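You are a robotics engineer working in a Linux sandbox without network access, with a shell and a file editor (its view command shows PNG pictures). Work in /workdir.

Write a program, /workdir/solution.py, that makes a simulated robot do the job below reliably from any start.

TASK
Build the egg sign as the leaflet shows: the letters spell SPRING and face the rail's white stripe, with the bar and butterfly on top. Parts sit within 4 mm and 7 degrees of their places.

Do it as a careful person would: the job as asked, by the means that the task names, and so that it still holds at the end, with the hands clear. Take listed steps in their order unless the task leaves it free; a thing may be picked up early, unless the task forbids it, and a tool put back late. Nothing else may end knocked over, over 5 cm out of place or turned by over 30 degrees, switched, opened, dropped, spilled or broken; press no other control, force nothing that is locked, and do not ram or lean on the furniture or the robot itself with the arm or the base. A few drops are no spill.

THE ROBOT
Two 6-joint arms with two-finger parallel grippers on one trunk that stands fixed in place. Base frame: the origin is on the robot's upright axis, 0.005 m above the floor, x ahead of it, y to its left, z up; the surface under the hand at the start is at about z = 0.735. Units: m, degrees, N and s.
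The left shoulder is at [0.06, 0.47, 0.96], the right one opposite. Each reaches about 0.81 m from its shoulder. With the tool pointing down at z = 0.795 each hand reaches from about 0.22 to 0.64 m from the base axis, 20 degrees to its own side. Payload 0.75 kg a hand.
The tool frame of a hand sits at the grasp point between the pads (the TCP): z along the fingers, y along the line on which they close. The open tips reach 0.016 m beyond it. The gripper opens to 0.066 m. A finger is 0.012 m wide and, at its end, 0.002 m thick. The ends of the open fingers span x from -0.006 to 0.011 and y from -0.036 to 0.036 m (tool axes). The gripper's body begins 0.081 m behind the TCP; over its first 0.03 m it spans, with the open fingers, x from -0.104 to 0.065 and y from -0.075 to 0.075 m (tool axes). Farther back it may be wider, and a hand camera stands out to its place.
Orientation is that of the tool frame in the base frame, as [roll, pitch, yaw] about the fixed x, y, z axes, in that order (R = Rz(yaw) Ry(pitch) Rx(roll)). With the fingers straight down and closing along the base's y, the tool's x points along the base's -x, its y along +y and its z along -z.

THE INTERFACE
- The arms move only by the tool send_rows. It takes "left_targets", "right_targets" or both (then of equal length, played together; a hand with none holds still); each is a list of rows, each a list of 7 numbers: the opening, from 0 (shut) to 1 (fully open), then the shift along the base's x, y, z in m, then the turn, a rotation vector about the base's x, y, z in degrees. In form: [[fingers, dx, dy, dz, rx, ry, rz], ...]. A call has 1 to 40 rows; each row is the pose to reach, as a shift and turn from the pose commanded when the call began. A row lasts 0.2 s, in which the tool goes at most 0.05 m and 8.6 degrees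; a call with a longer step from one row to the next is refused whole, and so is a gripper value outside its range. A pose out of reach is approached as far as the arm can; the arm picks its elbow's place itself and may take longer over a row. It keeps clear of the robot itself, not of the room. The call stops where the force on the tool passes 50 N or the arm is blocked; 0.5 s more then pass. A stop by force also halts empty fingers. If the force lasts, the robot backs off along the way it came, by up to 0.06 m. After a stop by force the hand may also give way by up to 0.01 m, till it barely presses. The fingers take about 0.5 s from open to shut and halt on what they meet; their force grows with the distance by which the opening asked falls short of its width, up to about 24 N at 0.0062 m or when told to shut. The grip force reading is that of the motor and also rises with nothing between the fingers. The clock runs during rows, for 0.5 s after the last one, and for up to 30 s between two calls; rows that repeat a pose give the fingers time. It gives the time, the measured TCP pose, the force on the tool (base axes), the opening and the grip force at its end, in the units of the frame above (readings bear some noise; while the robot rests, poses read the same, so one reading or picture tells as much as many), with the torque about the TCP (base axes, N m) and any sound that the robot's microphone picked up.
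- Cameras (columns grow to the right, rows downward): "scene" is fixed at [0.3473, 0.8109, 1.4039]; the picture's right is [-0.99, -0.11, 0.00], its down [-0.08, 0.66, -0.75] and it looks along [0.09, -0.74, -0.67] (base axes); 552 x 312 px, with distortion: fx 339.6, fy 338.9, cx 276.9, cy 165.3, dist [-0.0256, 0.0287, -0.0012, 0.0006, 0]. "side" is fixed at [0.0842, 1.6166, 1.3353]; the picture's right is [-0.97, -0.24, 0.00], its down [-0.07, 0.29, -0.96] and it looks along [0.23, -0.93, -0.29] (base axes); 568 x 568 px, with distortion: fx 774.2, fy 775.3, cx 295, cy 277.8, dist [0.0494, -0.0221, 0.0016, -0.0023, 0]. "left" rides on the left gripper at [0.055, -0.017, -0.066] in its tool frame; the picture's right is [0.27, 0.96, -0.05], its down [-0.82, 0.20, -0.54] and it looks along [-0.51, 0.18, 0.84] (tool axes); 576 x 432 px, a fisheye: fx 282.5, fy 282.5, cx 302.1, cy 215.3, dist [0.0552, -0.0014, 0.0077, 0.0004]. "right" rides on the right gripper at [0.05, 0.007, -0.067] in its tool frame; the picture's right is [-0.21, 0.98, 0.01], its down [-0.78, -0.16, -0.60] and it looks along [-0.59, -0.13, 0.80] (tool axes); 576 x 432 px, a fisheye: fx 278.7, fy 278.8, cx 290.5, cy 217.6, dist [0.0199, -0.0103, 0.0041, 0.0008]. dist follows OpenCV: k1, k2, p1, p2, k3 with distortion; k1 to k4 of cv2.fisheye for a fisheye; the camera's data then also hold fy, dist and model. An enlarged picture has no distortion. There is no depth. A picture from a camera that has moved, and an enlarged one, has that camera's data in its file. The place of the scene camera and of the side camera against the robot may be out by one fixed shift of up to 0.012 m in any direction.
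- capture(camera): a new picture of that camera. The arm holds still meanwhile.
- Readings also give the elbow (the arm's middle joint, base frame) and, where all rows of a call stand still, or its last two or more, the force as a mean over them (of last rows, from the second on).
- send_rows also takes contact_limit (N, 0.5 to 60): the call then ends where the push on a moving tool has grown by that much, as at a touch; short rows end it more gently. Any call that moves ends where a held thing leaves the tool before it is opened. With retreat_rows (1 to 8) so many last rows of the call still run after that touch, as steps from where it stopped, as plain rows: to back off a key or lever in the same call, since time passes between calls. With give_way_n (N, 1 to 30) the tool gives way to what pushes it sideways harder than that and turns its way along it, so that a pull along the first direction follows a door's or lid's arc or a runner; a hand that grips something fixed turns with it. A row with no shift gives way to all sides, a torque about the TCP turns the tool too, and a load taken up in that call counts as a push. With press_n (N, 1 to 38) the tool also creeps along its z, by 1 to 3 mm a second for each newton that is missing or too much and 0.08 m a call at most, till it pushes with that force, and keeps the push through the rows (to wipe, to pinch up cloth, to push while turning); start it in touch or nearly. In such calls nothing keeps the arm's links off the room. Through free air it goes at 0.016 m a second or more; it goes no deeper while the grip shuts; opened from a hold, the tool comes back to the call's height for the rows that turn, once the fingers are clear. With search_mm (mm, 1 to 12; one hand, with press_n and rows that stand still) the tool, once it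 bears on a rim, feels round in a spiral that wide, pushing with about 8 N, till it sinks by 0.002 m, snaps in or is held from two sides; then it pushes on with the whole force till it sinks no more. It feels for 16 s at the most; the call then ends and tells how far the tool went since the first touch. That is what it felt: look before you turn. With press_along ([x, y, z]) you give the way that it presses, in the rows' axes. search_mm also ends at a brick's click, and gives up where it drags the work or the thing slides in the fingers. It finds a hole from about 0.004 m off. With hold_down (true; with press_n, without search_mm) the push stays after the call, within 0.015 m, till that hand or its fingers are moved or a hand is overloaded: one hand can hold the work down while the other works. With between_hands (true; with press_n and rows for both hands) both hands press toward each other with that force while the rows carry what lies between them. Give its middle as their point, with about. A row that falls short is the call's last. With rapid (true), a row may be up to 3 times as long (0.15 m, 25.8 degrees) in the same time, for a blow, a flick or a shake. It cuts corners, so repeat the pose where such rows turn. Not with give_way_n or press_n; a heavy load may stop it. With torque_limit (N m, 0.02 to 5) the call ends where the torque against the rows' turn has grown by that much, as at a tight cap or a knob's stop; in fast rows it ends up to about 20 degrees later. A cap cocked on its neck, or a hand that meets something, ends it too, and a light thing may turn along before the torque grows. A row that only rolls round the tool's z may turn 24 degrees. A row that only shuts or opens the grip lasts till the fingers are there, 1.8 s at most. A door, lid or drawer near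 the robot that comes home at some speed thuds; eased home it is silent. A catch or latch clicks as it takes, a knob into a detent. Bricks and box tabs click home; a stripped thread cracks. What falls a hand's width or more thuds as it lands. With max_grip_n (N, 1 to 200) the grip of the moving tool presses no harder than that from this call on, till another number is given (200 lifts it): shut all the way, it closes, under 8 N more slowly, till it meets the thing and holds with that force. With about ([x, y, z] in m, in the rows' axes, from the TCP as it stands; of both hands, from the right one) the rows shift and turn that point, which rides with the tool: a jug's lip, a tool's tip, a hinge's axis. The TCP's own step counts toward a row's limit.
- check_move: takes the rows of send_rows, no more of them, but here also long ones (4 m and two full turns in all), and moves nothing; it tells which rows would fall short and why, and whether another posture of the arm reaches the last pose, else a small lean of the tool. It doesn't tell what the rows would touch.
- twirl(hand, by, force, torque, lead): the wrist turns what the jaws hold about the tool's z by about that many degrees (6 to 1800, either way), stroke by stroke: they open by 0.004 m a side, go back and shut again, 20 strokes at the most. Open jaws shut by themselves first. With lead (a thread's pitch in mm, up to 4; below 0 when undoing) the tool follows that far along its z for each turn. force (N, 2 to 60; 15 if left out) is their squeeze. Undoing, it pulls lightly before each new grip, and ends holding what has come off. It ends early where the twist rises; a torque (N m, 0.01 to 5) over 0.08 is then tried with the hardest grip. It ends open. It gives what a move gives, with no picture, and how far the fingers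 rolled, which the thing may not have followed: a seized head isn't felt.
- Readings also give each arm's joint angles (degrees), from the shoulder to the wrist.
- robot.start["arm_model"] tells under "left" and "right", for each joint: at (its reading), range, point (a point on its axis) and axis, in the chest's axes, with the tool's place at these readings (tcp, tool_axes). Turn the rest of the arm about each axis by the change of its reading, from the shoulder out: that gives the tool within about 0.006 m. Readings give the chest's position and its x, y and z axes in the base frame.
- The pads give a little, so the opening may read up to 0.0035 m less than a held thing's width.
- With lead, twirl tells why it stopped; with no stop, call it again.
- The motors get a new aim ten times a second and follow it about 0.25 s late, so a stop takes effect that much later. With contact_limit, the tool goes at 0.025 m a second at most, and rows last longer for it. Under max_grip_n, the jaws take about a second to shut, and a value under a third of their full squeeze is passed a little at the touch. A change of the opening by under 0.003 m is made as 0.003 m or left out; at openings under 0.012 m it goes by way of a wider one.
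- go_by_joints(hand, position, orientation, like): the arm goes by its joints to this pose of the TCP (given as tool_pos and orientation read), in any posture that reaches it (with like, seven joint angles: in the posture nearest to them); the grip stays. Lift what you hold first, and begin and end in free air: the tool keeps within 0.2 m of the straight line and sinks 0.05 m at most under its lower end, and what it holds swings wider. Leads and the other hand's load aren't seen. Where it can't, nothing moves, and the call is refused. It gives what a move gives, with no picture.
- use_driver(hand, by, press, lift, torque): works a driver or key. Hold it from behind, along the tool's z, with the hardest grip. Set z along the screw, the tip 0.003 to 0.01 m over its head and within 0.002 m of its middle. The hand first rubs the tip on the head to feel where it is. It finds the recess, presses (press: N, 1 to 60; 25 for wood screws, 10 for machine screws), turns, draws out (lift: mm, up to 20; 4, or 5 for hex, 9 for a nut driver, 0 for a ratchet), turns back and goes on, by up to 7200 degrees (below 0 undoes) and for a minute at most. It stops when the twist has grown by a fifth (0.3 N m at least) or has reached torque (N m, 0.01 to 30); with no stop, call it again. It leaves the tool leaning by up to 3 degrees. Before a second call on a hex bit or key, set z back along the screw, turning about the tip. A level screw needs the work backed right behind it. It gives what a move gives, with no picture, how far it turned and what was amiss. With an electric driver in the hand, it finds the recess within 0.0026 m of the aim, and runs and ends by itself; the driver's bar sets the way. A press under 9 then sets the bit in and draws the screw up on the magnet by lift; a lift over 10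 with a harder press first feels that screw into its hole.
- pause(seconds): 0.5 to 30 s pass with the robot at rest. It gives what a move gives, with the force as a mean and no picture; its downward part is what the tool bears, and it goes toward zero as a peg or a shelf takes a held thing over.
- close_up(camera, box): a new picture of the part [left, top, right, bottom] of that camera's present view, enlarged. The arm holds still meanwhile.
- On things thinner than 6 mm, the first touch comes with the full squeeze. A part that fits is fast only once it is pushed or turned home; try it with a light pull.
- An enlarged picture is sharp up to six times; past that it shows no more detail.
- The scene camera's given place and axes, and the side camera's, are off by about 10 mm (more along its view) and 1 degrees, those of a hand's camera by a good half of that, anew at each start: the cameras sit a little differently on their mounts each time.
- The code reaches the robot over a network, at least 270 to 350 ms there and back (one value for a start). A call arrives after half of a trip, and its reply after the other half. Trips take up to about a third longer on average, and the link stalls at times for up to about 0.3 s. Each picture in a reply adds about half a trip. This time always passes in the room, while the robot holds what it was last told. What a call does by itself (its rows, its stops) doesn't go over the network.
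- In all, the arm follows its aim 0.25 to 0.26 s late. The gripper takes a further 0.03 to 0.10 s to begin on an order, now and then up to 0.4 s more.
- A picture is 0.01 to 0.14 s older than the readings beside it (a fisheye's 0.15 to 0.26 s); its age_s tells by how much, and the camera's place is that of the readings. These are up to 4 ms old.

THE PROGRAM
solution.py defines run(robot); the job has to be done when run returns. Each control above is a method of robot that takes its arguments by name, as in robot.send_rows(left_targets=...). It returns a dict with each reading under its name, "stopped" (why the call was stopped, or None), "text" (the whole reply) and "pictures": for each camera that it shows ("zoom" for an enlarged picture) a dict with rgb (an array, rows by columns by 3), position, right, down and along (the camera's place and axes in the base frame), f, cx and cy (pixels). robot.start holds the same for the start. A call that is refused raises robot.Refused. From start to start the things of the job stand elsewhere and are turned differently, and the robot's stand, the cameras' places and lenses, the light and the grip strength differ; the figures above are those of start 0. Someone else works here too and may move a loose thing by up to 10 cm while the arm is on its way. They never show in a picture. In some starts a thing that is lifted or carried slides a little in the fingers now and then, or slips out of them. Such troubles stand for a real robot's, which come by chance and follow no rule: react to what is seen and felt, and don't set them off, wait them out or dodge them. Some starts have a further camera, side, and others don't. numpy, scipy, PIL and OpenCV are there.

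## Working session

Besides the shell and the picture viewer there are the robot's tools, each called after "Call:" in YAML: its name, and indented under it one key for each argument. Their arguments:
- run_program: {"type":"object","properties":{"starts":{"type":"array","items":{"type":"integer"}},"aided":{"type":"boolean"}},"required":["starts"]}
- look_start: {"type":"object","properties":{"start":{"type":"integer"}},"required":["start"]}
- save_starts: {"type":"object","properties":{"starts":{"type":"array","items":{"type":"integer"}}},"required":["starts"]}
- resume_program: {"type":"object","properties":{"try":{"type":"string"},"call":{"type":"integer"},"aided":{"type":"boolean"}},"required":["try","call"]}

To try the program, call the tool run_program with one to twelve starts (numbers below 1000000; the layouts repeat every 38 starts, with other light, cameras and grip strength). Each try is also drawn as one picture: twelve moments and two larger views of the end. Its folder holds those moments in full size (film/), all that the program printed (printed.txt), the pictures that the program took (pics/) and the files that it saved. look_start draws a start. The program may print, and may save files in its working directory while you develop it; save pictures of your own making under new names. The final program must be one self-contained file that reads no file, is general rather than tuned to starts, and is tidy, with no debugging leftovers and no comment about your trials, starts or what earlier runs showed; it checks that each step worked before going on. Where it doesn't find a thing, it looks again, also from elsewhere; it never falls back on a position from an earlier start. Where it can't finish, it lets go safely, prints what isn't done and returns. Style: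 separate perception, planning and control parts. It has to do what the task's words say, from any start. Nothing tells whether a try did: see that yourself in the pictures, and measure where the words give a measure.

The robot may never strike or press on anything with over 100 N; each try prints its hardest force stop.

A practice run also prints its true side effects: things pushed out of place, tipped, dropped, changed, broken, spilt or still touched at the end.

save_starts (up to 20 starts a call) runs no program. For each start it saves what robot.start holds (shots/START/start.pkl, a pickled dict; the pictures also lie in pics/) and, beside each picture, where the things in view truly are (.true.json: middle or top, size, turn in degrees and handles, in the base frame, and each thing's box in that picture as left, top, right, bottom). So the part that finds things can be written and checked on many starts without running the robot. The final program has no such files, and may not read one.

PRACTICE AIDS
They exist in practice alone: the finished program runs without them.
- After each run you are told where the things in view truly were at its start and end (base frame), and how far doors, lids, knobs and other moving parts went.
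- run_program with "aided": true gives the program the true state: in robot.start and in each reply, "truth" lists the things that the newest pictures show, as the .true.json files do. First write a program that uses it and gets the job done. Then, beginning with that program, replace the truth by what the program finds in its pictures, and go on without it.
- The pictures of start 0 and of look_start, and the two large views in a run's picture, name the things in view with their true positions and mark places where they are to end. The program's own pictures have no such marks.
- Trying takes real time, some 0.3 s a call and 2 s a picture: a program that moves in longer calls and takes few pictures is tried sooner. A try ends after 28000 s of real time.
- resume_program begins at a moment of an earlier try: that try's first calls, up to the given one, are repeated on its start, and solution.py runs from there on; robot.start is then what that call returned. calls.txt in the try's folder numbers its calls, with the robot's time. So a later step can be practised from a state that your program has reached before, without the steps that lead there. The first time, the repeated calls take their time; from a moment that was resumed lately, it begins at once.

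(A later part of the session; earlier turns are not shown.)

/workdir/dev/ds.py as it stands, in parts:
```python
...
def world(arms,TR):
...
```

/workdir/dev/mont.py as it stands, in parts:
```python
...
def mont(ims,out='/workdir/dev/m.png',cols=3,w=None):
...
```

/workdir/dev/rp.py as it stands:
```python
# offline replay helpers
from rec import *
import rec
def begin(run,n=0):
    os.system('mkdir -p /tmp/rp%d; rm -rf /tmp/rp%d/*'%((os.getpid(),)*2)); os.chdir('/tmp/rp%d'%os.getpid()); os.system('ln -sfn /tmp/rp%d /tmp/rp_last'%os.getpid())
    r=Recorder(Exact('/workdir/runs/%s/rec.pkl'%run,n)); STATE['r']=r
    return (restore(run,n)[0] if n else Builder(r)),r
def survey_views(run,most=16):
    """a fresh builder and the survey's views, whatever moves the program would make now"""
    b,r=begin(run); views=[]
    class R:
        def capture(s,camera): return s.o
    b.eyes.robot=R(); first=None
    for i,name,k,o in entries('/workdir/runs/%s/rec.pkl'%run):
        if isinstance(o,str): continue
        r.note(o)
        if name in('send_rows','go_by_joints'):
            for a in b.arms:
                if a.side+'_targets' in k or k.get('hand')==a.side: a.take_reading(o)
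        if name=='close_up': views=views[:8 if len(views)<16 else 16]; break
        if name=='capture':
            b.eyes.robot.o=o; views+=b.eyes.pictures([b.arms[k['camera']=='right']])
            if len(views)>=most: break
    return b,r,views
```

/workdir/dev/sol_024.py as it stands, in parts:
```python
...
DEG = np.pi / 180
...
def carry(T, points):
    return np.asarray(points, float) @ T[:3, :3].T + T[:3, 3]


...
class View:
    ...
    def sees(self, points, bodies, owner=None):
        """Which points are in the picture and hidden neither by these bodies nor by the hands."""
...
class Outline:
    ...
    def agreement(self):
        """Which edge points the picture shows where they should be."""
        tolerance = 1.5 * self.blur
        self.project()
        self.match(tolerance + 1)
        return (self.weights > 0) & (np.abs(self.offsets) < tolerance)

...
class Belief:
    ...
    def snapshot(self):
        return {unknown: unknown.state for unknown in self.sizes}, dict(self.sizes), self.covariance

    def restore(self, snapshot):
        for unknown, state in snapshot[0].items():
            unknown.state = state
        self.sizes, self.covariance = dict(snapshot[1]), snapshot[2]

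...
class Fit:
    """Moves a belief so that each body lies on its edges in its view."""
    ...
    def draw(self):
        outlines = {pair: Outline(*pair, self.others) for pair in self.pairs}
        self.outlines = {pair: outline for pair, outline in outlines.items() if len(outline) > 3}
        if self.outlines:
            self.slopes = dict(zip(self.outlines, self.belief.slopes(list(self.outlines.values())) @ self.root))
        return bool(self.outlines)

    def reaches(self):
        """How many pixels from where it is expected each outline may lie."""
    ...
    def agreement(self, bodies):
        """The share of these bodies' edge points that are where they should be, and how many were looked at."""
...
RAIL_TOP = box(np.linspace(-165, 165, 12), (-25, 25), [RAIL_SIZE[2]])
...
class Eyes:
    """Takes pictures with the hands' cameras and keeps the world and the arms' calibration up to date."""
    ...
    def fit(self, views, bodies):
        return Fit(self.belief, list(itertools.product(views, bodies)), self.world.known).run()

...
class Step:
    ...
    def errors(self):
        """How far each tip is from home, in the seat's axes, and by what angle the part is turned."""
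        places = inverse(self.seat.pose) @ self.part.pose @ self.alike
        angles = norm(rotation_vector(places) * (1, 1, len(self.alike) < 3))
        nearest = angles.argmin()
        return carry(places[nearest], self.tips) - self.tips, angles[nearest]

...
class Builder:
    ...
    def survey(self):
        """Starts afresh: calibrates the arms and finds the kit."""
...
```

View /workdir/dev/m1.png

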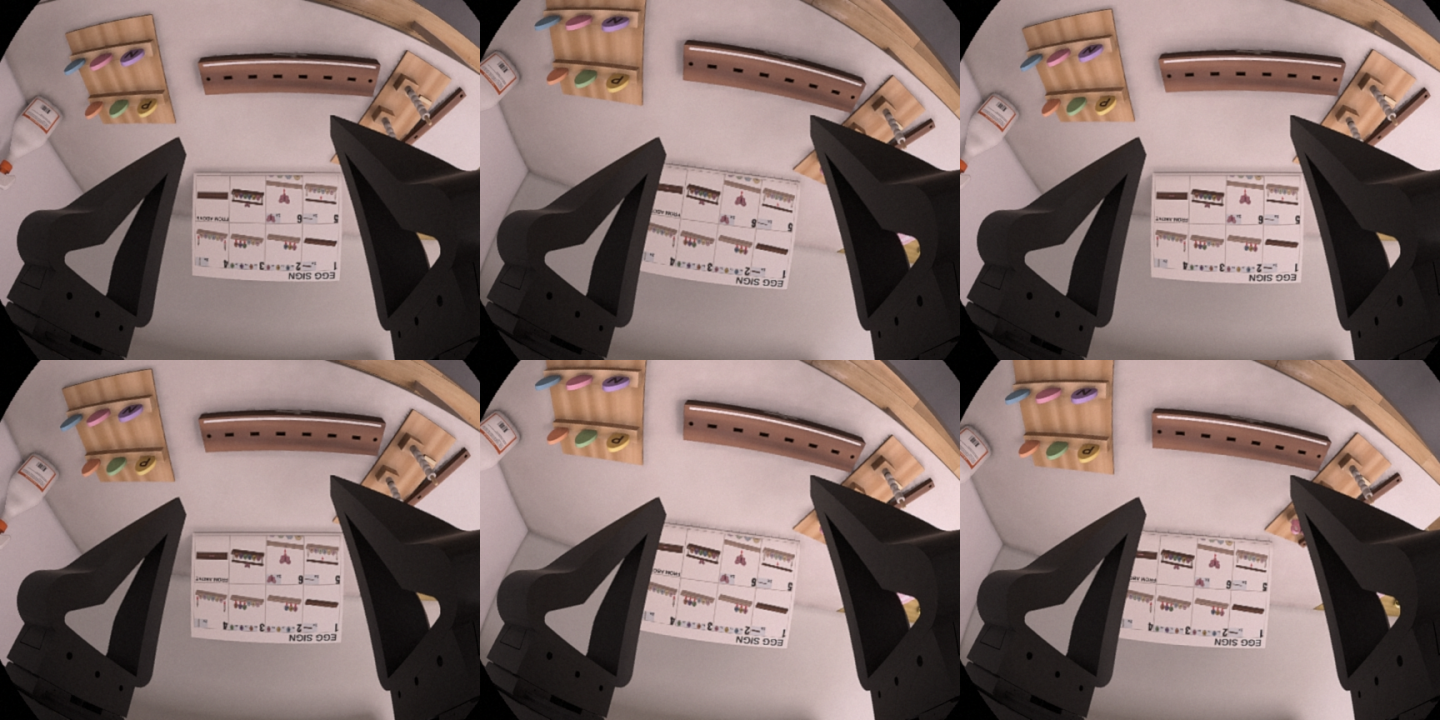

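View /workdir/dev/m.png

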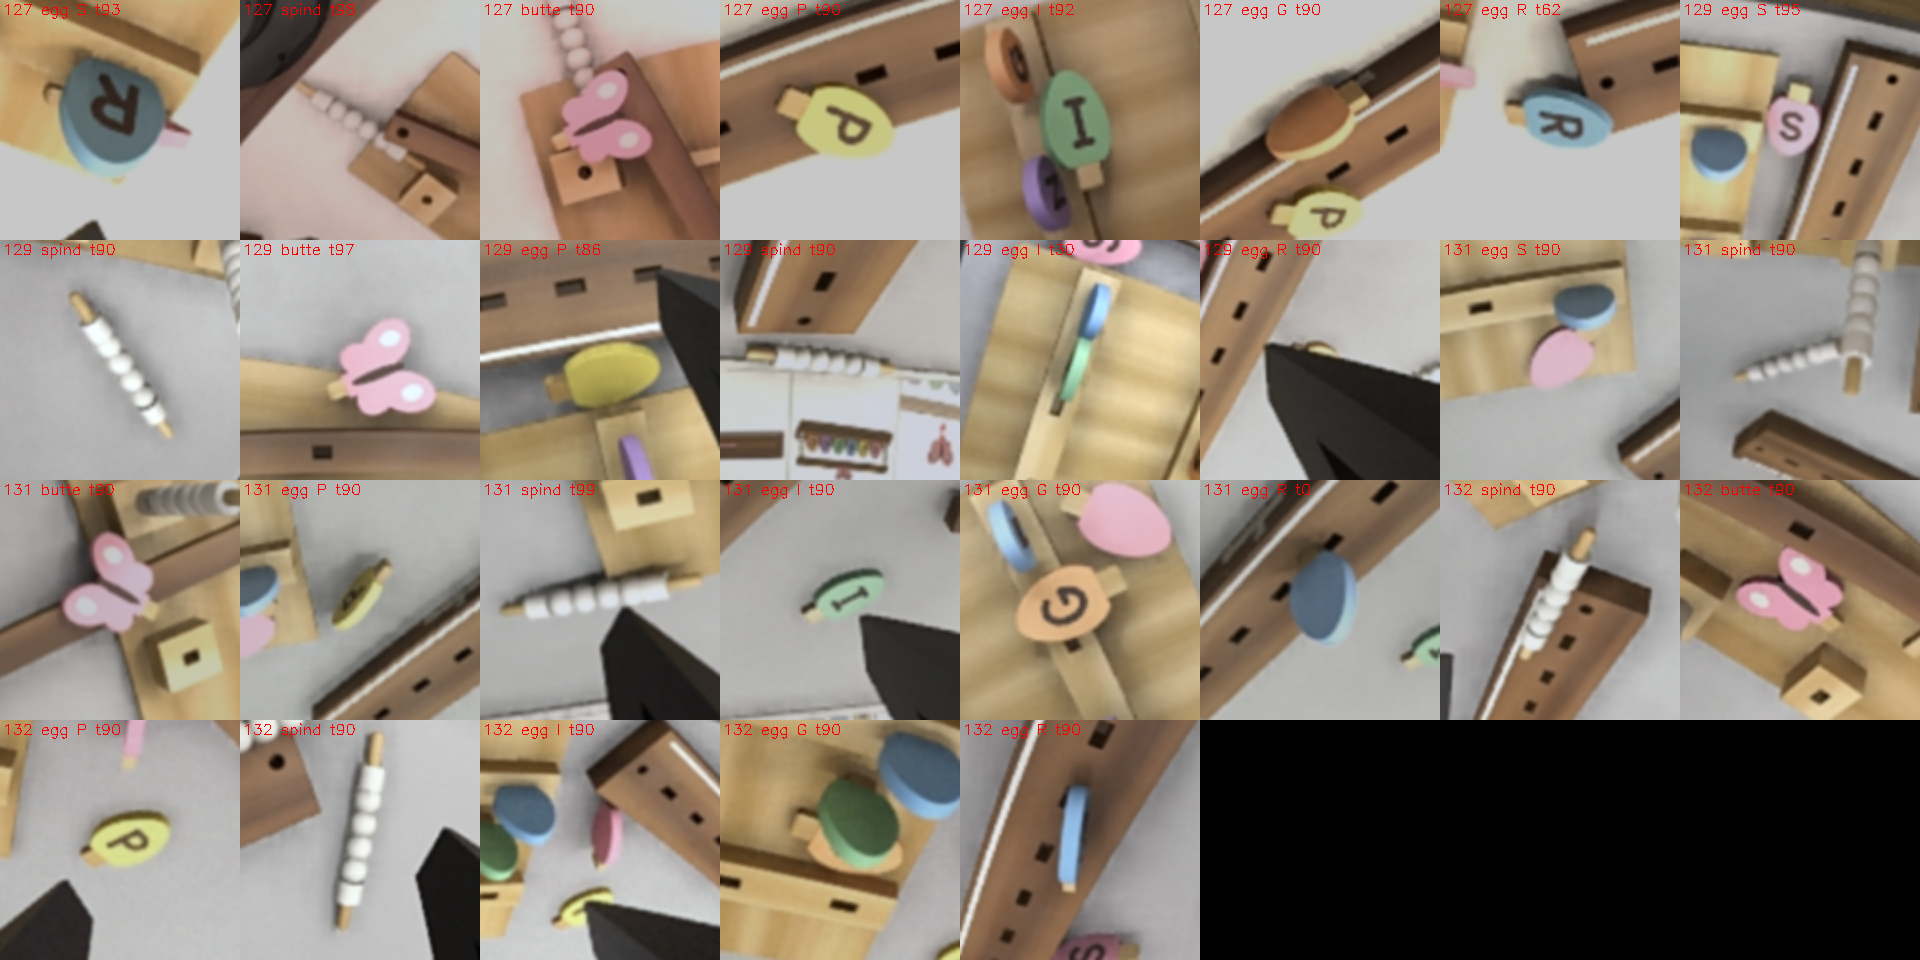

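```bash
cd /workdir && cp dev/sol_024.py solution.py; cat > dev/t19.py <<'E'
from rp import *
b,r=begin('025_start130'); IM=[]
_c=dv.Eyes.calibrate
def cal(self,view):
    if r.n in(24,26):
        s=self.belief.snapshot(); rail=self.world.rail; a=draw(view,[rail])
        f=Fit(self.belief,[(view,rail)],[rail]); f.draw(); print(f.reaches().values()); o=list(f.outlines.values())[0]
        f=self.fit([view],[rail]); print(f.agreement([rail]),view.sees(carry(rail.drawing,RAIL_TOP),[]).mean(),b.arms[1].errors.state[:6]/DEG); IM.extend([a[:160,180:520],draw(view,[rail])[:160,180:520]]); self.belief.restore(s)
    return _c(self,view)
dv.Eyes.calibrate=cal
try: b.survey()
except Trouble: pass
mont(IM,cols=2,w=680)
E
export OMP_NUM_THREADS=1; python dev/t19.py
```

```text
dict_values([np.float64(59.60620293085938)])
(np.float64(0.7018589045486866), 99) 1.0 [-0.385  0.299  0.569 -5.497  2.399 -1.578]
dict_values([np.float64(58.93370412469767)])
(np.float64(0.737190548447577), 101) 1.0 [-0.525  0.064  0.449 -5.489  2.285 -1.763]
```

View /workdir/dev/m.png

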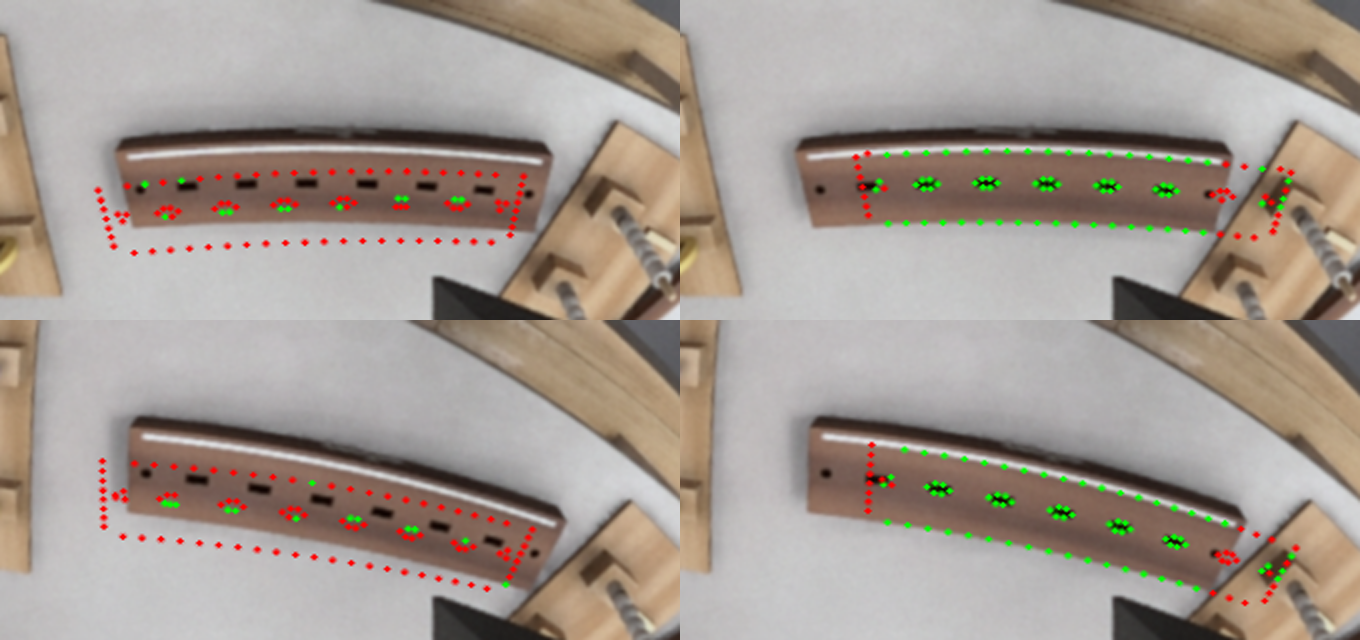

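```bash
cd /workdir && ls && wc -l src/*.py && ls runs | tail -30 && du -sh runs
```

```text
dev
pics
runs
shots
solution.py
src
start0
   136 src/a_head.py
   344 src/b_shapes.py
   335 src/c_control.py
   366 src/d_fit.py
   369 src/e_see.py
   189 src/f_room.py
   423 src/g_plan.py
   502 src/h_task.py
  2664 total
022_start30
022_start33
022_start37
022_start41
022_start6
023_start100
023_start101
023_start102
023_start103
023_start104
023_start107
023_start108
023_start110
023_start111
023_start112
023_start114
023_start115
024_start116
024_start118
024_start121
024_start123
024_start125
024_start126
025_start127
025_start128
025_start129
025_start130
025_start131
025_start132
8.2G	runs
```

```bash
cd /workdir && cat src/a_head.py src/b_shapes.py src/c_control.py
```

```text
"""Builds the egg sign: six letter eggs and two spindles in the rail, then the bar and the butterfly.

The file has five parts:
  geometry    poses and the shapes of the kit and of the hand
  control     the arms: kinematics, friction compensation, moves
  perception  fits the shapes to the edges in the pictures, which also calibrates the arms
  planning    grasps, viewpoints and where to slide the work so that it can be reached
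  task        the steps of the leaflet, each one checked by looking
Lengths are in metres and angles in radians.
"""
import collections
import functools
import itertools
from dataclasses import dataclass, replace

import cv2
import numpy as np
from scipy import ndimage
from scipy.optimize import linear_sum_assignment
from scipy.spatial import ConvexHull
from scipy.spatial.distance import cdist
from scipy.spatial.transform import Rotation

MM = 0.001
DEG = np.pi / 180
X, Y, Z = np.eye(3)


class Trouble(Exception):
    """A step did not work."""


# ====================================================================== geometry: poses

def pose(rotation=None, position=(0, 0, 0)):
    result = np.eye(4)
    if rotation is not None:
        result[:3, :3] = rotation
    result[:3, 3] = position
    return result


def shift(x=0.0, y=0.0, z=0.0):
    return pose(None, (x, y, z))


def turn(vector):
    return pose(cv2.Rodrigues(np.array(vector, float))[0])


def flat_pose(x, y, yaw, z=0.0):
    return shift(x, y, z) @ turn(Z * yaw)


def from_twist(twist):
    return pose(cv2.Rodrigues(np.array(twist[3:], float))[0], twist[:3])


def inverse(T):
    return np.linalg.inv(T)


def carry(T, points):
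    return np.asarray(points, float) @ T[:3, :3].T + T[:3, 3]


def rotation_vector(R):
    return Rotation.from_matrix(R[..., :3, :3]).as_rotvec()


def difference(goal, now):
    """The shift and the turn, in the outer axes, that lead from one pose to the other."""
    return np.r_[goal[:3, 3] - now[:3, 3], rotation_vector(goal[:3, :3] @ now[:3, :3].T)]


def moved(T, step):
    return pose(turn(step[3:])[:3, :3] @ T[:3, :3], T[:3, 3] + step[:3])


def between(start, end, fraction):
    return moved(start, difference(end, start) * fraction)


def yaw_of(T):
    return np.arctan2(T[1, 0], T[0, 0])


def wrap(angle):
    return (angle + np.pi) % (2 * np.pi) - np.pi


def norm(vectors):
    return np.linalg.norm(vectors, axis=-1)


def unit(vectors):
    vectors = np.asarray(vectors, float)
    return vectors / np.maximum(norm(vectors), 1e-12)[..., None]


def spreads(mm, degrees):
    return np.r_[np.ones(3) * mm * MM, np.ones(3) * degrees * DEG]


class Numbers:
    """An array that perception may adjust."""

    def __init__(self, values):
        self.state = np.array(values, float)

    def step_from(self, state, step):
        self.state = state + step


class Frame:
    """A pose that perception may adjust. Its state is relative to the parent on which it rides."""

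    def __init__(self, state=None, parent=None):
        self.state = np.eye(4) if state is None else state
        self.parent = parent

    @property
    def pose(self):
        return self.state if self.parent is None else self.parent.pose @ self.state

    @property
    def position(self):
        return self.pose[:3, 3]

    def put(self, T, parent=None):
        self.parent = parent
        self.state = T if parent is None else inverse(parent.pose) @ T

    def step_from(self, state, step):
        self.state = state @ from_twist(step)


# ====================================================================== geometry: shapes
# The kit is drawn in millimetres at its nominal size; its true scale is measured at each start.
# An upright part has its origin in the middle of the shoulder on which it stands. The rail's
# stripe and an egg's letter lie toward -y.

WORD = 'SPRING'
RAIL_SIZE = np.array([340.0, 75.0, 26.0])
SLOT_XS = (np.arange(6) - 2.5) * 47.0
SLOT_SIZE = (17.2, 8.2)
HOLE_X = 156.0
HOLE_RADIUS = 4.5
STRIPE = (0.0, -31.0, 320.0, 4.2)
BAR_SIZE = np.array([336.0, 24.0, 14.0])
BAR_SLOT_SIZE = (11.0, 8.0)
SPINDLE_HEIGHT = 88.0
PEG = 20.0
PLATE = 8.0
LETTER_BOARD_SIZE = (220.0, 270.0)
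RIDGE_YS = (-70.0, 50.0)
RIDGE_SIZE = (210.0, 30.0, 25.0)
EGG_SEATS = [(x, y, RIDGE_SIZE[2]) for y in RIDGE_YS for x in (-74.0, 0.0, 74.0)]
SPINDLE_BOARD_SIZE = (140.0, 350.0)
SPINDLE_SEATS = [(35.0, -110.0, 31.0), (35.0, -20.0, 31.0)]
BUTTERFLY_SEAT = (35.0, 80.0, 31.0)


def rectangle(x, y, length, width):
    return np.array([(-1, -1), (1, -1), (1, 1), (-1, 1)]) * (length / 2, width / 2) + (x, y)


def ellipse(x, y, a, b=None, slant=0.0, corners=20):
    t = np.arange(corners) * 2 * np.pi / corners
    points = np.c_[a * np.cos(t), (b or a) * np.sin(t)]
    return points @ turn(Z * slant)[:2, :2].T + (x, y)


def level(outline, z):
    return np.insert(outline, 2, z, axis=1)


def upright(outline, y):
    return np.insert(outline, 1, y, axis=1)


def prism(outline, bottom, top):
    return np.r_[level(outline, bottom), level(outline, top)]


def slab(outline, thickness):
    return np.r_[upright(outline, -thickness / 2), upright(outline, thickness / 2)]


def box(xs, ys, zs):
    return np.array(list(itertools.product(xs, ys, zs)), float)


def tab(length, width, depth, chamfer=1.0):
    return np.r_[prism(rectangle(0, 0, length, width), chamfer - depth, 0),
                 level(rectangle(0, 0, length - 2 * chamfer, width - 2 * chamfer), -depth)]


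class Shape:
    """Convex pieces, balls and marks, which together tell what edges a camera sees.
    `strip` is a narrow strip of paint along x, as its y and width; seen from afar its edges blur away."""

    def __init__(self):
        self.pieces = []
        self.balls = []
        self.lines = []
        self.strip = None
        self._table = None

    def add_piece(self, corners, paint, foot=True):
        """Without a paint the piece only hides things; without a foot its lowest edges are left out."""
        corners = np.asarray(corners, float)
        hull = ConvexHull(corners)
        middle = (corners.min(0) + corners.max(0)) / 2
        self.pieces.append((np.unique(hull.equations.round(5), axis=0), middle,
                            norm(corners - middle).max(), corners[hull.vertices]))
        if paint is None:
            return
        for face, neighbours in enumerate(hull.neighbors):
            for opposite, other in enumerate(neighbours):
                first, second = hull.equations[[face, other], :3]
                a, b = corners[np.delete(hull.simplices[face], opposite)]
                at_foot = max(a[2], b[2]) < corners[:, 2].min() + 1e-6
                if other < face or first @ second > 0.99999 or (at_foot and not foot):
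                    continue
                self.lines.append((a, b, first, second, unit(first + second), False, 0, paint))

    def add_ball(self, centre, radius, paint):
        self.balls.append((np.array(centre, float), radius, paint))

    def add_mark(self, outline, normal, ground, shade):
        """A hole (shade -1) or a light patch (shade +1) in a face whose paint is `ground`."""
        for a, b in zip(outline, np.roll(outline, -1, axis=0)):
            inward = unit(outline.mean(0) - (a + b) / 2)
            self.lines.append((a, b, normal, normal, inward, True, shade, ground))

    @property
    def paint(self):
        return self.lines[0][-1]

    def corners(self):
        return np.vstack([piece[3] for piece in self.pieces])

    def core(self):
        """Points well inside the shape, at which its paint shows."""
        low, high = self.corners.min(0), self.corners.max(0)
        points = np.random.default_rng(0).uniform(np.r_[low[:2], max(low[2], 0)], high, (4000, 3))
        return points[self.clearance(points) < -3][:60]

    def edges(self, eye, spacing):
        """Points on the edges that face the eye: place, direction, side away from the paint, shade, paint and
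        worth. Points on a long edge are worth less, as they still agree when the shape has slid along it."""
        if self._table is None:
            self._table = [np.array(column) for column in zip(*self.lines)]
        a, b, first, second, away, marked, shade, paint = self._table
        sight = unit(eye - (a + b) / 2)
        facing = np.c_[(sight * first).sum(1), (sight * second).sum(1)]
        shown = (facing.prod(1) < 0) | (marked & (facing.min(1) > 0.15))
        if self.strip is not None:
            y, width = self.strip
            shown &= (np.abs((a + b)[:, 1] / 2 - y) > 0.6 * width) | (width * facing.max(1) > 0.8 * spacing * norm(eye))
        angle = norm(unit(a - eye) - unit(b - eye))
        counts = np.diff(np.floor(np.r_[0, np.cumsum(shown * angle / spacing)] + 0.5)).astype(int)
        counts = np.where(counts > 12, 12 + (counts - 12) // 3, counts)
        line = np.repeat(np.arange(len(a)), counts)
        along = (np.arange(len(line)) - (np.cumsum(counts) - counts)[line] + 1) / (counts[line] + 1)
        found = [(a[line] + (b - a)[line] * along[:, None], unit(b - a)[line], away[line], shade[line], paint[line],
                  np.where(norm(b - a) > 300, 0.4, 1.0)[line])]
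        for centre, radius, ball_paint in self.balls:
            distance = max(norm(eye - centre), 1.01 * radius)
            axis = unit(eye - centre)
            count = int(np.clip(2 * np.pi * radius / distance / spacing, 8, 40))
            t = np.arange(count)[:, None] * 2 * np.pi / count
            across = unit(np.cross(axis, Z + 0.01 * X))
            out = np.cos(t) * across + np.sin(t) * np.cross(axis, across)
            rim = centre + axis * radius ** 2 / distance + out * radius * np.sqrt(1 - (radius / distance) ** 2)
            found.append((rim, np.cross(axis, out), out, np.zeros(count, int), np.full(count, ball_paint), np.ones(count)))
        return [np.concatenate(column) for column in zip(*found)]

    def hides(self, eye, points, margin):
        """Which points lie behind or in the shape, grown by the margin."""
        rays = points - eye
        lengths = np.maximum((rays ** 2).sum(1), 1e-12)

        def passes(centre, radius):
            nearest = np.clip(rays @ (centre - eye) / lengths, 0, 1)
            return norm(eye + rays * nearest[:, None] - centre) < radius + margin

        hidden = np.zeros(len(points), bool)
        for centre, radius, _ in self.balls:
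            hidden |= passes(centre, radius)
        for planes, middle, radius, _ in self.pieces:
            near = np.flatnonzero(passes(middle, radius) & ~hidden)
            if len(near):
                slope = rays[near] @ planes[:, :3].T
                slope[np.abs(slope) < 1e-12] = 1e-12
                meets = (margin - planes[:, 3] - planes[:, :3] @ eye) / slope
                enter = np.where(slope < 0, meets, 0).max(1)
                leave = np.where(slope > 0, meets, 1).min(1)
                hidden[near] = np.maximum(enter, 0) < np.minimum(leave, 1)
        return hidden

    def clearance(self, points):
        """About how far each point lies outside the shape."""
        gaps = [(points @ planes[:, :3].T + planes[:, 3]).max(-1) for planes, *_ in self.pieces]
        gaps += [norm(points - centre) - radius for centre, radius, _ in self.balls]
        return np.min(gaps, axis=0)


def rail_shape():
    shape = Shape()
    top = RAIL_SIZE[2]
    shape.add_piece(prism(rectangle(0, 0, *RAIL_SIZE[:2]), 0, top), 'brown', foot=False)
    for x in SLOT_XS:
        shape.add_mark(level(rectangle(x, 0, *SLOT_SIZE), top), Z, 'brown', -1)
    for x in (-HOLE_X, HOLE_X):
        shape.add_mark(level(ellipse(x, 0, HOLE_RADIUS), top), Z, 'brown', -1)
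    shape.add_mark(level(rectangle(*STRIPE), top + 0.7), Z, 'brown', 1)
    strip = (RAIL_SIZE[1] - STRIPE[3]) / 2 + STRIPE[1]
    shape.strip = (strip - RAIL_SIZE[1]) / 2, strip
    return shape


def bar_shape():
    shape = Shape()
    half = BAR_SIZE[2] / 2
    shape.add_piece(prism(rectangle(0, 0, *BAR_SIZE[:2]), -half, half), 'brown')
    for side, x in itertools.product((-1, 1), (-HOLE_X, HOLE_X)):
        shape.add_mark(level(ellipse(x, 0, HOLE_RADIUS), side * half), side * Z, 'brown', -1)
    shape.add_mark(level(rectangle(0, 0, *BAR_SLOT_SIZE), half), Z, 'brown', -1)
    return shape


def letter_board_shape():
    shape = Shape()
    shape.add_piece(prism(rectangle(0, 0, *LETTER_BOARD_SIZE), 0, PLATE), 'pine')
    for y in RIDGE_YS:
        shape.add_piece(prism(rectangle(0, y, *RIDGE_SIZE[:2]), PLATE, RIDGE_SIZE[2]), None)
    return shape


def spindle_board_shape():
    shape = Shape()
    shape.add_piece(prism(rectangle(0, 0, *SPINDLE_BOARD_SIZE), 0, PLATE), 'pine')
    for (x, y, z), width in zip(SPINDLE_SEATS + [BUTTERFLY_SEAT], (40, 40, 34)):
        shape.add_piece(prism(rectangle(x, y, 40, width), PLATE, z), None)
    for y in (-100, 100):
        shape.add_piece(prism(rectangle(-36, y, 40, 10), PLATE, 2 * PLATE), None)
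    return shape


def egg_shape(paint):
    shape = Shape()
    first = np.arcsin(-25.5 / 29.7)
    t = np.linspace(first, np.pi - first, 33)
    shape.add_piece(slab(np.c_[21 * np.cos(t) * (1 - 0.165 * np.sin(t)), 25.5 + 29.7 * np.sin(t)], 8.3), paint)
    shape.add_piece(tab(16, 7, 14), 'peg')
    return shape


def spindle_shape():
    shape = Shape()
    top = SPINDLE_HEIGHT
    for bottom in (0, top - 14):
        shape.add_piece(prism(ellipse(0, 0, 8), bottom, bottom + 14), 'white')
    for bead in range(4):
        shape.add_ball((0, 0, top / 2 + (bead - 1.5) * 14.8), 8.4, 'white')
    peg, tip = ellipse(0, 0, 4.0, corners=16), ellipse(0, 0, 2.4, corners=16)
    shape.add_piece(np.r_[prism(peg, 2 - PEG, 0), level(tip, -PEG)], 'peg')
    shape.add_piece(np.r_[prism(peg, top, top + PEG - 2), level(tip, top + PEG)], 'peg')
    return shape


def butterfly_shape():
    shape = Shape()
    for side in (-1, 1):
        shape.add_piece(slab(ellipse(side * 15, 31.3, 12, 17, -side * 33 * DEG, 28), 7.7), 'pink')
        shape.add_piece(slab(ellipse(side * 13, 12.5, 9), 7.7), 'pink')
        for face in (-1, 1):
            shape.add_mark(upright(ellipse(side * 17, 34, 4.6, 6.5), face * 3.9), face * Y, 'pink', 0)
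    shape.add_piece(slab(rectangle(0, 18, 14, 36), 8), None)
    shape.add_piece(tab(10, 7, 10), 'peg')
    return shape


# The hand is drawn in its tool frame. A finger's sections are (z, least x, most x, inner y, outer y).
PAD = np.array([3, 0, 8]) * MM
FINGERTIP = np.array([3.7, 0, 16]) * MM
FINGER_END = [(16.0, -1.3, 8.7, 0.0, 1.6), (-15.0, -12.4, 14.8, 3.0, 15.5)]
FINGER_ROOT = [(-15.0, -12.4, 14.8, 3.0, 15.5), (-42.0, -26.0, 29.0, 5.0, 29.0), (-56.0, -29.0, 31.0, 5.0, 32.0),
               (-81.0, -24.0, 24.0, 5.0, 30.0)]


def finger_shape(side):
    shape = Shape()
    for sections, paint in ((FINGER_END, 'black'), (FINGER_ROOT, None)):
        corners = [box((x0, x1), (side * y0, side * y1), [z]) for z, x0, x1, y0, y1 in sections]
        shape.add_piece(np.vstack(corners), paint, foot=False)
    return shape


def palm_shape():
< truncated lines 405-520 >
... 1], swing[:, 1], forearm[:, 2], forearm[:, 1], (forearm @ about_y(q[4]))[:, 2]])

    def links(self, q):
        """The elbow's place, the wrist's place and the tool's pose."""
        swing = about_z(q[..., 0])
        forearm = swing @ about_y(q[..., 1] + q[..., 2])
        elbow = self.shoulder + self.upper * (swing @ about_y(q[..., 1]))[..., 2]
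        wrist = elbow + self.fore * forearm[..., 2]
        tool = forearm @ about_z(q[..., 3]) @ about_y(q[..., 4]) @ about_z(q[..., 5])
        return elbow, wrist, poses(tool, wrist + self.hand * tool[..., 2])

    def tool(self, q):
        return self.links(q)[2]

    def wrist_offset(self, tool):
        return tool[..., :3, 3] - self.hand * tool[..., :3, 2] - self.shoulder

    def solve(self, tool):
        """The angles, and by how much the arm could still stretch."""
        wrist = self.wrist_offset(tool)
        span = norm(wrist)
        elbow = np.arccos(np.clip((span ** 2 - self.upper ** 2 - self.fore ** 2) / (2 * self.upper * self.fore), -1, 1))
        shoulder = (np.arctan2(norm(wrist[..., :2]), wrist[..., 2])
                    - np.arctan2(self.fore * np.sin(elbow), self.upper + self.fore * np.cos(elbow)))
        swing = np.arctan2(wrist[..., 1], wrist[..., 0])
        rest = np.swapaxes(about_z(swing) @ about_y(shoulder + elbow), -1, -2) @ tool[..., :3, :3]
        angles = [swing, shoulder, elbow, np.arctan2(rest[..., 1, 2], rest[..., 0, 2]),
                  np.arccos(np.clip(rest[..., 2, 2], -1, 1)), np.arctan2(rest[..., 2, 1], -rest[..., 2, 0])]
        return np.stack(angles, -1), self.upper + self.fore - span


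def tool_down(heading, lean=0.0, roll=0.0):
    """The camera looks toward the heading; with a lean the fingers point that way too."""
    return turn(Z * heading) @ turn(X * roll) @ turn(Y * (np.pi - lean))


FULL_OPENING = 66 * MM
FINGERS = {side: finger_shape(side) for side in (-1, 1)}
PALM = palm_shape()
CAMERA = camera_shape()
LINK = link_shape()


def camera_pose(picture):
    axes = np.array([picture['right'], picture['down'], picture['along']], float).T
    return pose(Rotation.from_matrix(axes).as_matrix(), picture['position'])


class Stance(Frame):
    """Where the tool truly is at one reading of the joints; its state takes up the reading's noise."""

    def __init__(self, arm):
        super().__init__()
        self.arm, self.angles, self.opening = arm, arm.angles, arm.opening
        self.load = arm.load(self.angles)
        self.camera = Rider(arm.mount, self)
        self.fingers = [Body('finger', shape, state=shift(y=side * self.opening / 2), parent=self)
                        for side, shape in FINGERS.items()]
        self.bodies = self.fingers + [Body('palm', PALM, parent=self), Body('camera', CAMERA, parent=self.camera)]
        swing, shoulder, elbow = self.angles[:3]
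        for origin, slope in ((arm.kinematics.shoulder, shoulder), (arm.kinematics.links(self.angles)[0], shoulder + elbow)):
            self.bodies.append(Body('link', LINK, state=pose(about_z(swing) @ about_y(slope), origin)))
        self._errors = None

    @property
    def pose(self):
        errors = self.arm.errors.state
        if errors is not self._errors:
            self._errors = errors
            self._tool = self.arm.kinematics.tool(self.angles + errors[:6] + errors[6:] * self.load)
        return self._tool @ self.state


class Rider(Frame):
    """A shared frame, such as a camera's mount, riding on one stance."""

    def __init__(self, frame, parent):
        super().__init__(None, parent)
        self.frame = frame

    @property
    def pose(self):
        return self.parent.pose @ self.frame.state


class Friction:
    """Tells how far each joint comes to rest from its command: it sags under its load and sticks within a band.
    The terms (offset, sag per load, band, band per load) are learnt from the moves, by a Kalman filter to each joint."""

    TERMS = np.array([(0, 0, 0.4, 0), (0, 1.5, 0.1, 0.7), (0, 0.8, 0.15, 0), (0, 0.6, 0.12, 0), (0, 0.4, 0.04, 0),
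                      (0, 0, 0.24, 0)]) * DEG
    SCATTER = np.array([0.09, 0.14, 0.2, 0.15, 0.24, 0.2]) * DEG

    def __init__(self):
        self.terms = self.TERMS.copy()
        self.covariance = np.tile(np.diag((np.array([0.15, 0.4, 0.15, 0.15]) * DEG) ** 2), (6, 1, 1))

    @staticmethod
    def factors(load, heading):
        return np.c_[np.ones(6), load, -heading, -heading * np.abs(load)]

    def lag(self, load, heading):
        return (self.terms * self.factors(load, heading)).sum(1)

    def learn(self, load, heading, lag, travel):
        drift = np.diag((np.array([0.05, 0, 0.03, 0]) * DEG) ** 2)
        for joint in np.flatnonzero(heading):
            factors = self.factors(load, heading)[joint]
            covariance = self.covariance[joint] + drift * min(0.15 + travel[joint] / (5 * DEG), 1)
            gain = covariance @ factors / (factors @ covariance @ factors + self.SCATTER[joint] ** 2)
            self.terms[joint] += gain * np.clip(lag[joint] - self.terms[joint] @ factors, -0.7 * DEG, 0.7 * DEG)
            self.covariance[joint] = covariance - np.outer(gain, factors @ covariance)


class Arm:
    """Moves one arm. Goals are true poses: `errors` holds each joint's offset and sag against its reading,
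    which perception estimates."""

    def __init__(self, robot, side):
        start = robot.start
        self.robot, self.side = robot, side
        self.sign = 1 if side == 'left' else -1
        chest = pose(np.transpose(start['chest axes']), start['chest position'])
        self.kinematics = Kinematics(start['arm_model'][side], chest)
        self.errors = Numbers(np.zeros(12))
        self.mount = Frame(inverse(self.read_pose(start)) @ camera_pose(start['pictures'][side]))
        self.tool = Frame()
        self.angles = self.joint_readings = self.opening = None
        self.take_reading(start)
        self.command = self.angles
        self.fingers = min(self.opening / FULL_OPENING, 1.0)
        self.command_known = False
        self.friction = Friction()
        self.heading = np.zeros(6)
        self.other = None
        self.held = None

    # ---- readings

    def read_pose(self, reply):
        rotation = Rotation.from_euler('xyz', reply[self.side + '_orientation'], degrees=True)
        return pose(rotation.as_matrix(), reply[self.side + '_tool_pos'])

    def take_reading(self, reply):
        self.angles = self.kinematics.solve(self.read_pose(reply))[0]
        self.joint_readings = list(reply[self.side + '_joint angles'])
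        self.opening = reply[self.side + '_opening']
        self.tool.parent = Stance(self)

    @property
    def stance(self):
        return self.tool.parent

    def load(self, q):
        """The pull of gravity on each joint, as a share of its greatest."""
        elbow, wrist, tool = self.kinematics.links(q)
        origins = np.array([wrist, self.kinematics.shoulder, elbow, wrist, wrist, wrist])
        moments = -np.cross(self.kinematics.axes(q), wrist + 0.08 * tool[:3, 2] - origins)[:, 2]
        return moments / [1, 0.6, 0.38, 0.08, 0.08, 1]

    def true_angles(self):
        return self.angles + self.errors.state[:6] + self.errors.state[6:] * self.stance.load

    def as_read(self, true):
        read = true - self.errors.state[:6]
        return read - self.errors.state[6:] * self.load(read)

    def spare_reach(self, tool):
        """How much farther the arm could stretch at these true poses; negative where they can't be had."""
        q, spare = self.kinematics.solve(tool)
        q = q - self.errors.state[:6]
        inside = ((q > self.kinematics.low + 3 * DEG) & (q < self.kinematics.high - 3 * DEG)).all(-1)
        return np.where(inside | (spare < 2 * MM), spare - 2 * MM, -1.0)

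    # ---- rows

    def synchronise(self):
        """Rows count from the commanded pose, which can't be read; a move by joints, in free air, sets it."""
        command = self.angles - self.friction.lag(self.stance.load, np.zeros(6))
        tool = self.kinematics.tool(command)
        orientation = Rotation.from_matrix(tool[:3, :3]).as_euler('xyz', degrees=True)
        self.take_reading(self.robot.go_by_joints(hand=self.side, position=tool[:3, 3].tolist(),
                                                  orientation=orientation.tolist(), like=self.joint_readings))
        self.command, self.command_known = command, True

    def send(self, commands, fingers=None):
        """Plays joint commands, one to a row."""
        self.fingers = self.fingers if fingers is None else float(np.clip(fingers, 0, 1))
        commands = np.clip(commands, np.maximum(self.kinematics.low, [-9, -9, 6 * DEG, -9, -9, -9]),
                           self.kinematics.high - 0.5 * DEG)
        points = np.r_[[self.command], commands]
        tools = self.kinematics.tool(points)
        sizes = [max(norm(step[:3]) / 0.046, norm(step[3:]) / (8 * DEG)) for step in map(difference, tools[1:], tools)]
        commands = np.vstack([np.linspace(a, b, int(size) + 2)[1:] for a, b, size in zip(points, commands, sizes)])
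        while len(commands):
            origin = self.kinematics.tool(self.command)
            steps = np.array([difference(T, origin) for T in self.kinematics.tool(commands[:40])])
            count = int(np.argmax(np.r_[norm(steps[:, 3:]) > 140 * DEG, True]))
            rows = np.c_[np.full(count, self.fingers), steps[:count, :3], steps[:count, 3:] / DEG]
            reply = self.robot.send_rows(**{self.side + '_targets': rows.tolist()})
            self.command, commands = commands[count - 1], commands[count:]
            self.take_reading(reply)
            self.command_known &= 'out of reach' not in reply['text']
            if reply['stopped'] or np.abs(self.command - self.angles).max() > 12 * DEG:
                self.command, self.command_known = self.angles, False
                raise Trouble('the %s arm was stopped: %s' % (self.side, reply['stopped'] or 'it fell short'))

    def follow(self, path, free=True, shake=0.0):
        """Leads the joints' readings along a path, with the friction made up for. Moves in free air teach it."""
        commands, farthest = [], self.angles
        heading, lag = np.zeros(6), self.angles - self.command
        for q in path:
            turns = (np.abs(q - farthest) > 0.03 * DEG) & (np.sign(q - farthest) != heading)
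            heading = np.where(turns, np.sign(q - farthest), heading)
            farthest = np.where((q - farthest) * heading > 0, q, farthest)
            lag = np.where(heading == 0, lag, self.friction.lag(self.load(q), heading))
            commands.append(q - lag)
        travel = np.abs(path[-1] - self.angles)
        self.send(np.array(commands) + shake)
        if free:
            self.friction.learn(self.stance.load, heading, self.angles - self.command, travel)
        self.heading = np.where(heading == 0, self.heading, heading)

    def glide(self, waypoints, speed=1.0, free=True):
        """Goes through waypoints, given as true joint angles, easing in and out."""
        points = np.array([self.angles] + [self.as_read(q) for q in waypoints])
        tools = self.kinematics.tool(points)
        steps = np.array([difference(b, a) for a, b in zip(tools, tools[1:])])
        work = np.max([norm(steps[:, :3]) / (0.035 * speed), norm(steps[:, 3:]) / (7 * DEG * min(2 * speed, 1)),
                       np.abs(np.diff(points, axis=0)).max(1) / (9 * DEG)], axis=0)
        work = np.r_[0, np.cumsum(work + 1e-6)]
        ramp = int(np.clip(2 + 1.5 * np.sqrt(work[-1]), 2, 5))
        count = int(np.ceil(work[-1])) + ramp
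        pace = np.minimum(np.minimum(np.arange(1, count + 1) / 3, (np.arange(count, 0, -1) / (ramp + 1)) ** 1.5), 1)
        while pace.sum() < work[-1]:
            pace = np.insert(pace, pace.argmax(), 1)
        done = np.cumsum(pace) / pace.sum() * work[-1]
        self.follow(np.array([np.interp(done, work, column) for column in points.T]).T, free)

    # ---- moves of the tool

    def joint_path(self, tools):
        q, spare = self.kinematics.solve(np.array(tools))
        if spare.min() < 0 or np.abs(np.diff(np.r_[[self.true_angles()], q], axis=0)).max() > 60 * DEG:
            raise Trouble('the %s arm cannot reach there' % self.side)
        return q

    def move_straight(self, *goals, speed=0.3, free=True):
        tools = [self.tool.pose]
        for goal in goals:
            start = tools[-1]
            step = difference(goal, start)
            count = int(max(norm(step[:3]) / (8 * MM), norm(step[3:]) / (4 * DEG))) + 1
            tools += [between(start, goal, k / count) for k in range(1, count + 1)]
        self.glide(self.joint_path(tools[1:]), speed, free)

    def wiggle(self, goal, point, radius, rows=12):
        """Brings a point of the tool frame over its goal and presses it down there, circling by the wrist."""
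        start = self.tool.pose
        rise = self.miss(goal, point)[2]
        shares = np.arange(1, rows + 1) / rows
        tools = [shift(z=rise * share) @ between(start, shift(z=-rise) @ goal, min(4 * share, 1)) for share in shares]
        phases = np.arange(rows) * 2 * np.pi / 5
        circles = radius * np.c_[np.cos(phases), np.sin(phases)] * np.minimum(3 * (1 - shares), 1)[:, None]
        wrist = self.effects(point)[[0, 1, 5], 3:] * [[1], [1], [0.15]]
        shake = np.c_[np.zeros((rows, 3)), circles @ np.linalg.pinv(wrist, 0.05)[:, :2].T]
        self.follow([self.as_read(q) for q in self.joint_path(tools)], False, shake)

    def miss(self, goal, point):
        """How far a point of the tool frame and the tool's turn are from where the goal has them."""
        return np.r_[carry(goal, point) - carry(self.tool.pose, point), difference(goal, self.tool.pose)[3:]]

    def effects(self, point):
        """How a point of the tool frame and the tool's turn change with each joint."""
        q = self.true_angles()
        elbow, wrist, tool = self.kinematics.links(q)
        axes = self.kinematics.axes(q)
        origins = np.array([self.kinematics.shoulder] * 2 + [elbow] + [wrist] * 3)
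        return np.c_[np.cross(axes, carry(tool, point) - origins), axes].T

    def settle(self, goal, point, mm, degrees, tries):
        """Corrects the pose until the point is within these tolerances of its goal."""
        for _ in range(tries):
            if (np.abs(self.miss(goal, point)) < spreads(mm, degrees)).all():
                break
            step = self.as_read(self.joint_path([goal])[0]) - self.angles
            self.follow([self.angles + step * share for share in (0.5, 0.9, 1)])

    def relax(self):
        """Takes the push out of the arm where it stands."""
        ends = np.sort([self.friction.lag(self.stance.load, np.full(6, side)) for side in (-0.6, 0.6)], axis=0)
        self.send(np.linspace(self.command, self.angles - np.clip(self.angles - self.command, *ends), 3)[1:])

    def set_fingers(self, opening):
        self.send(np.array([self.command] * 3), opening / FULL_OPENING)
```

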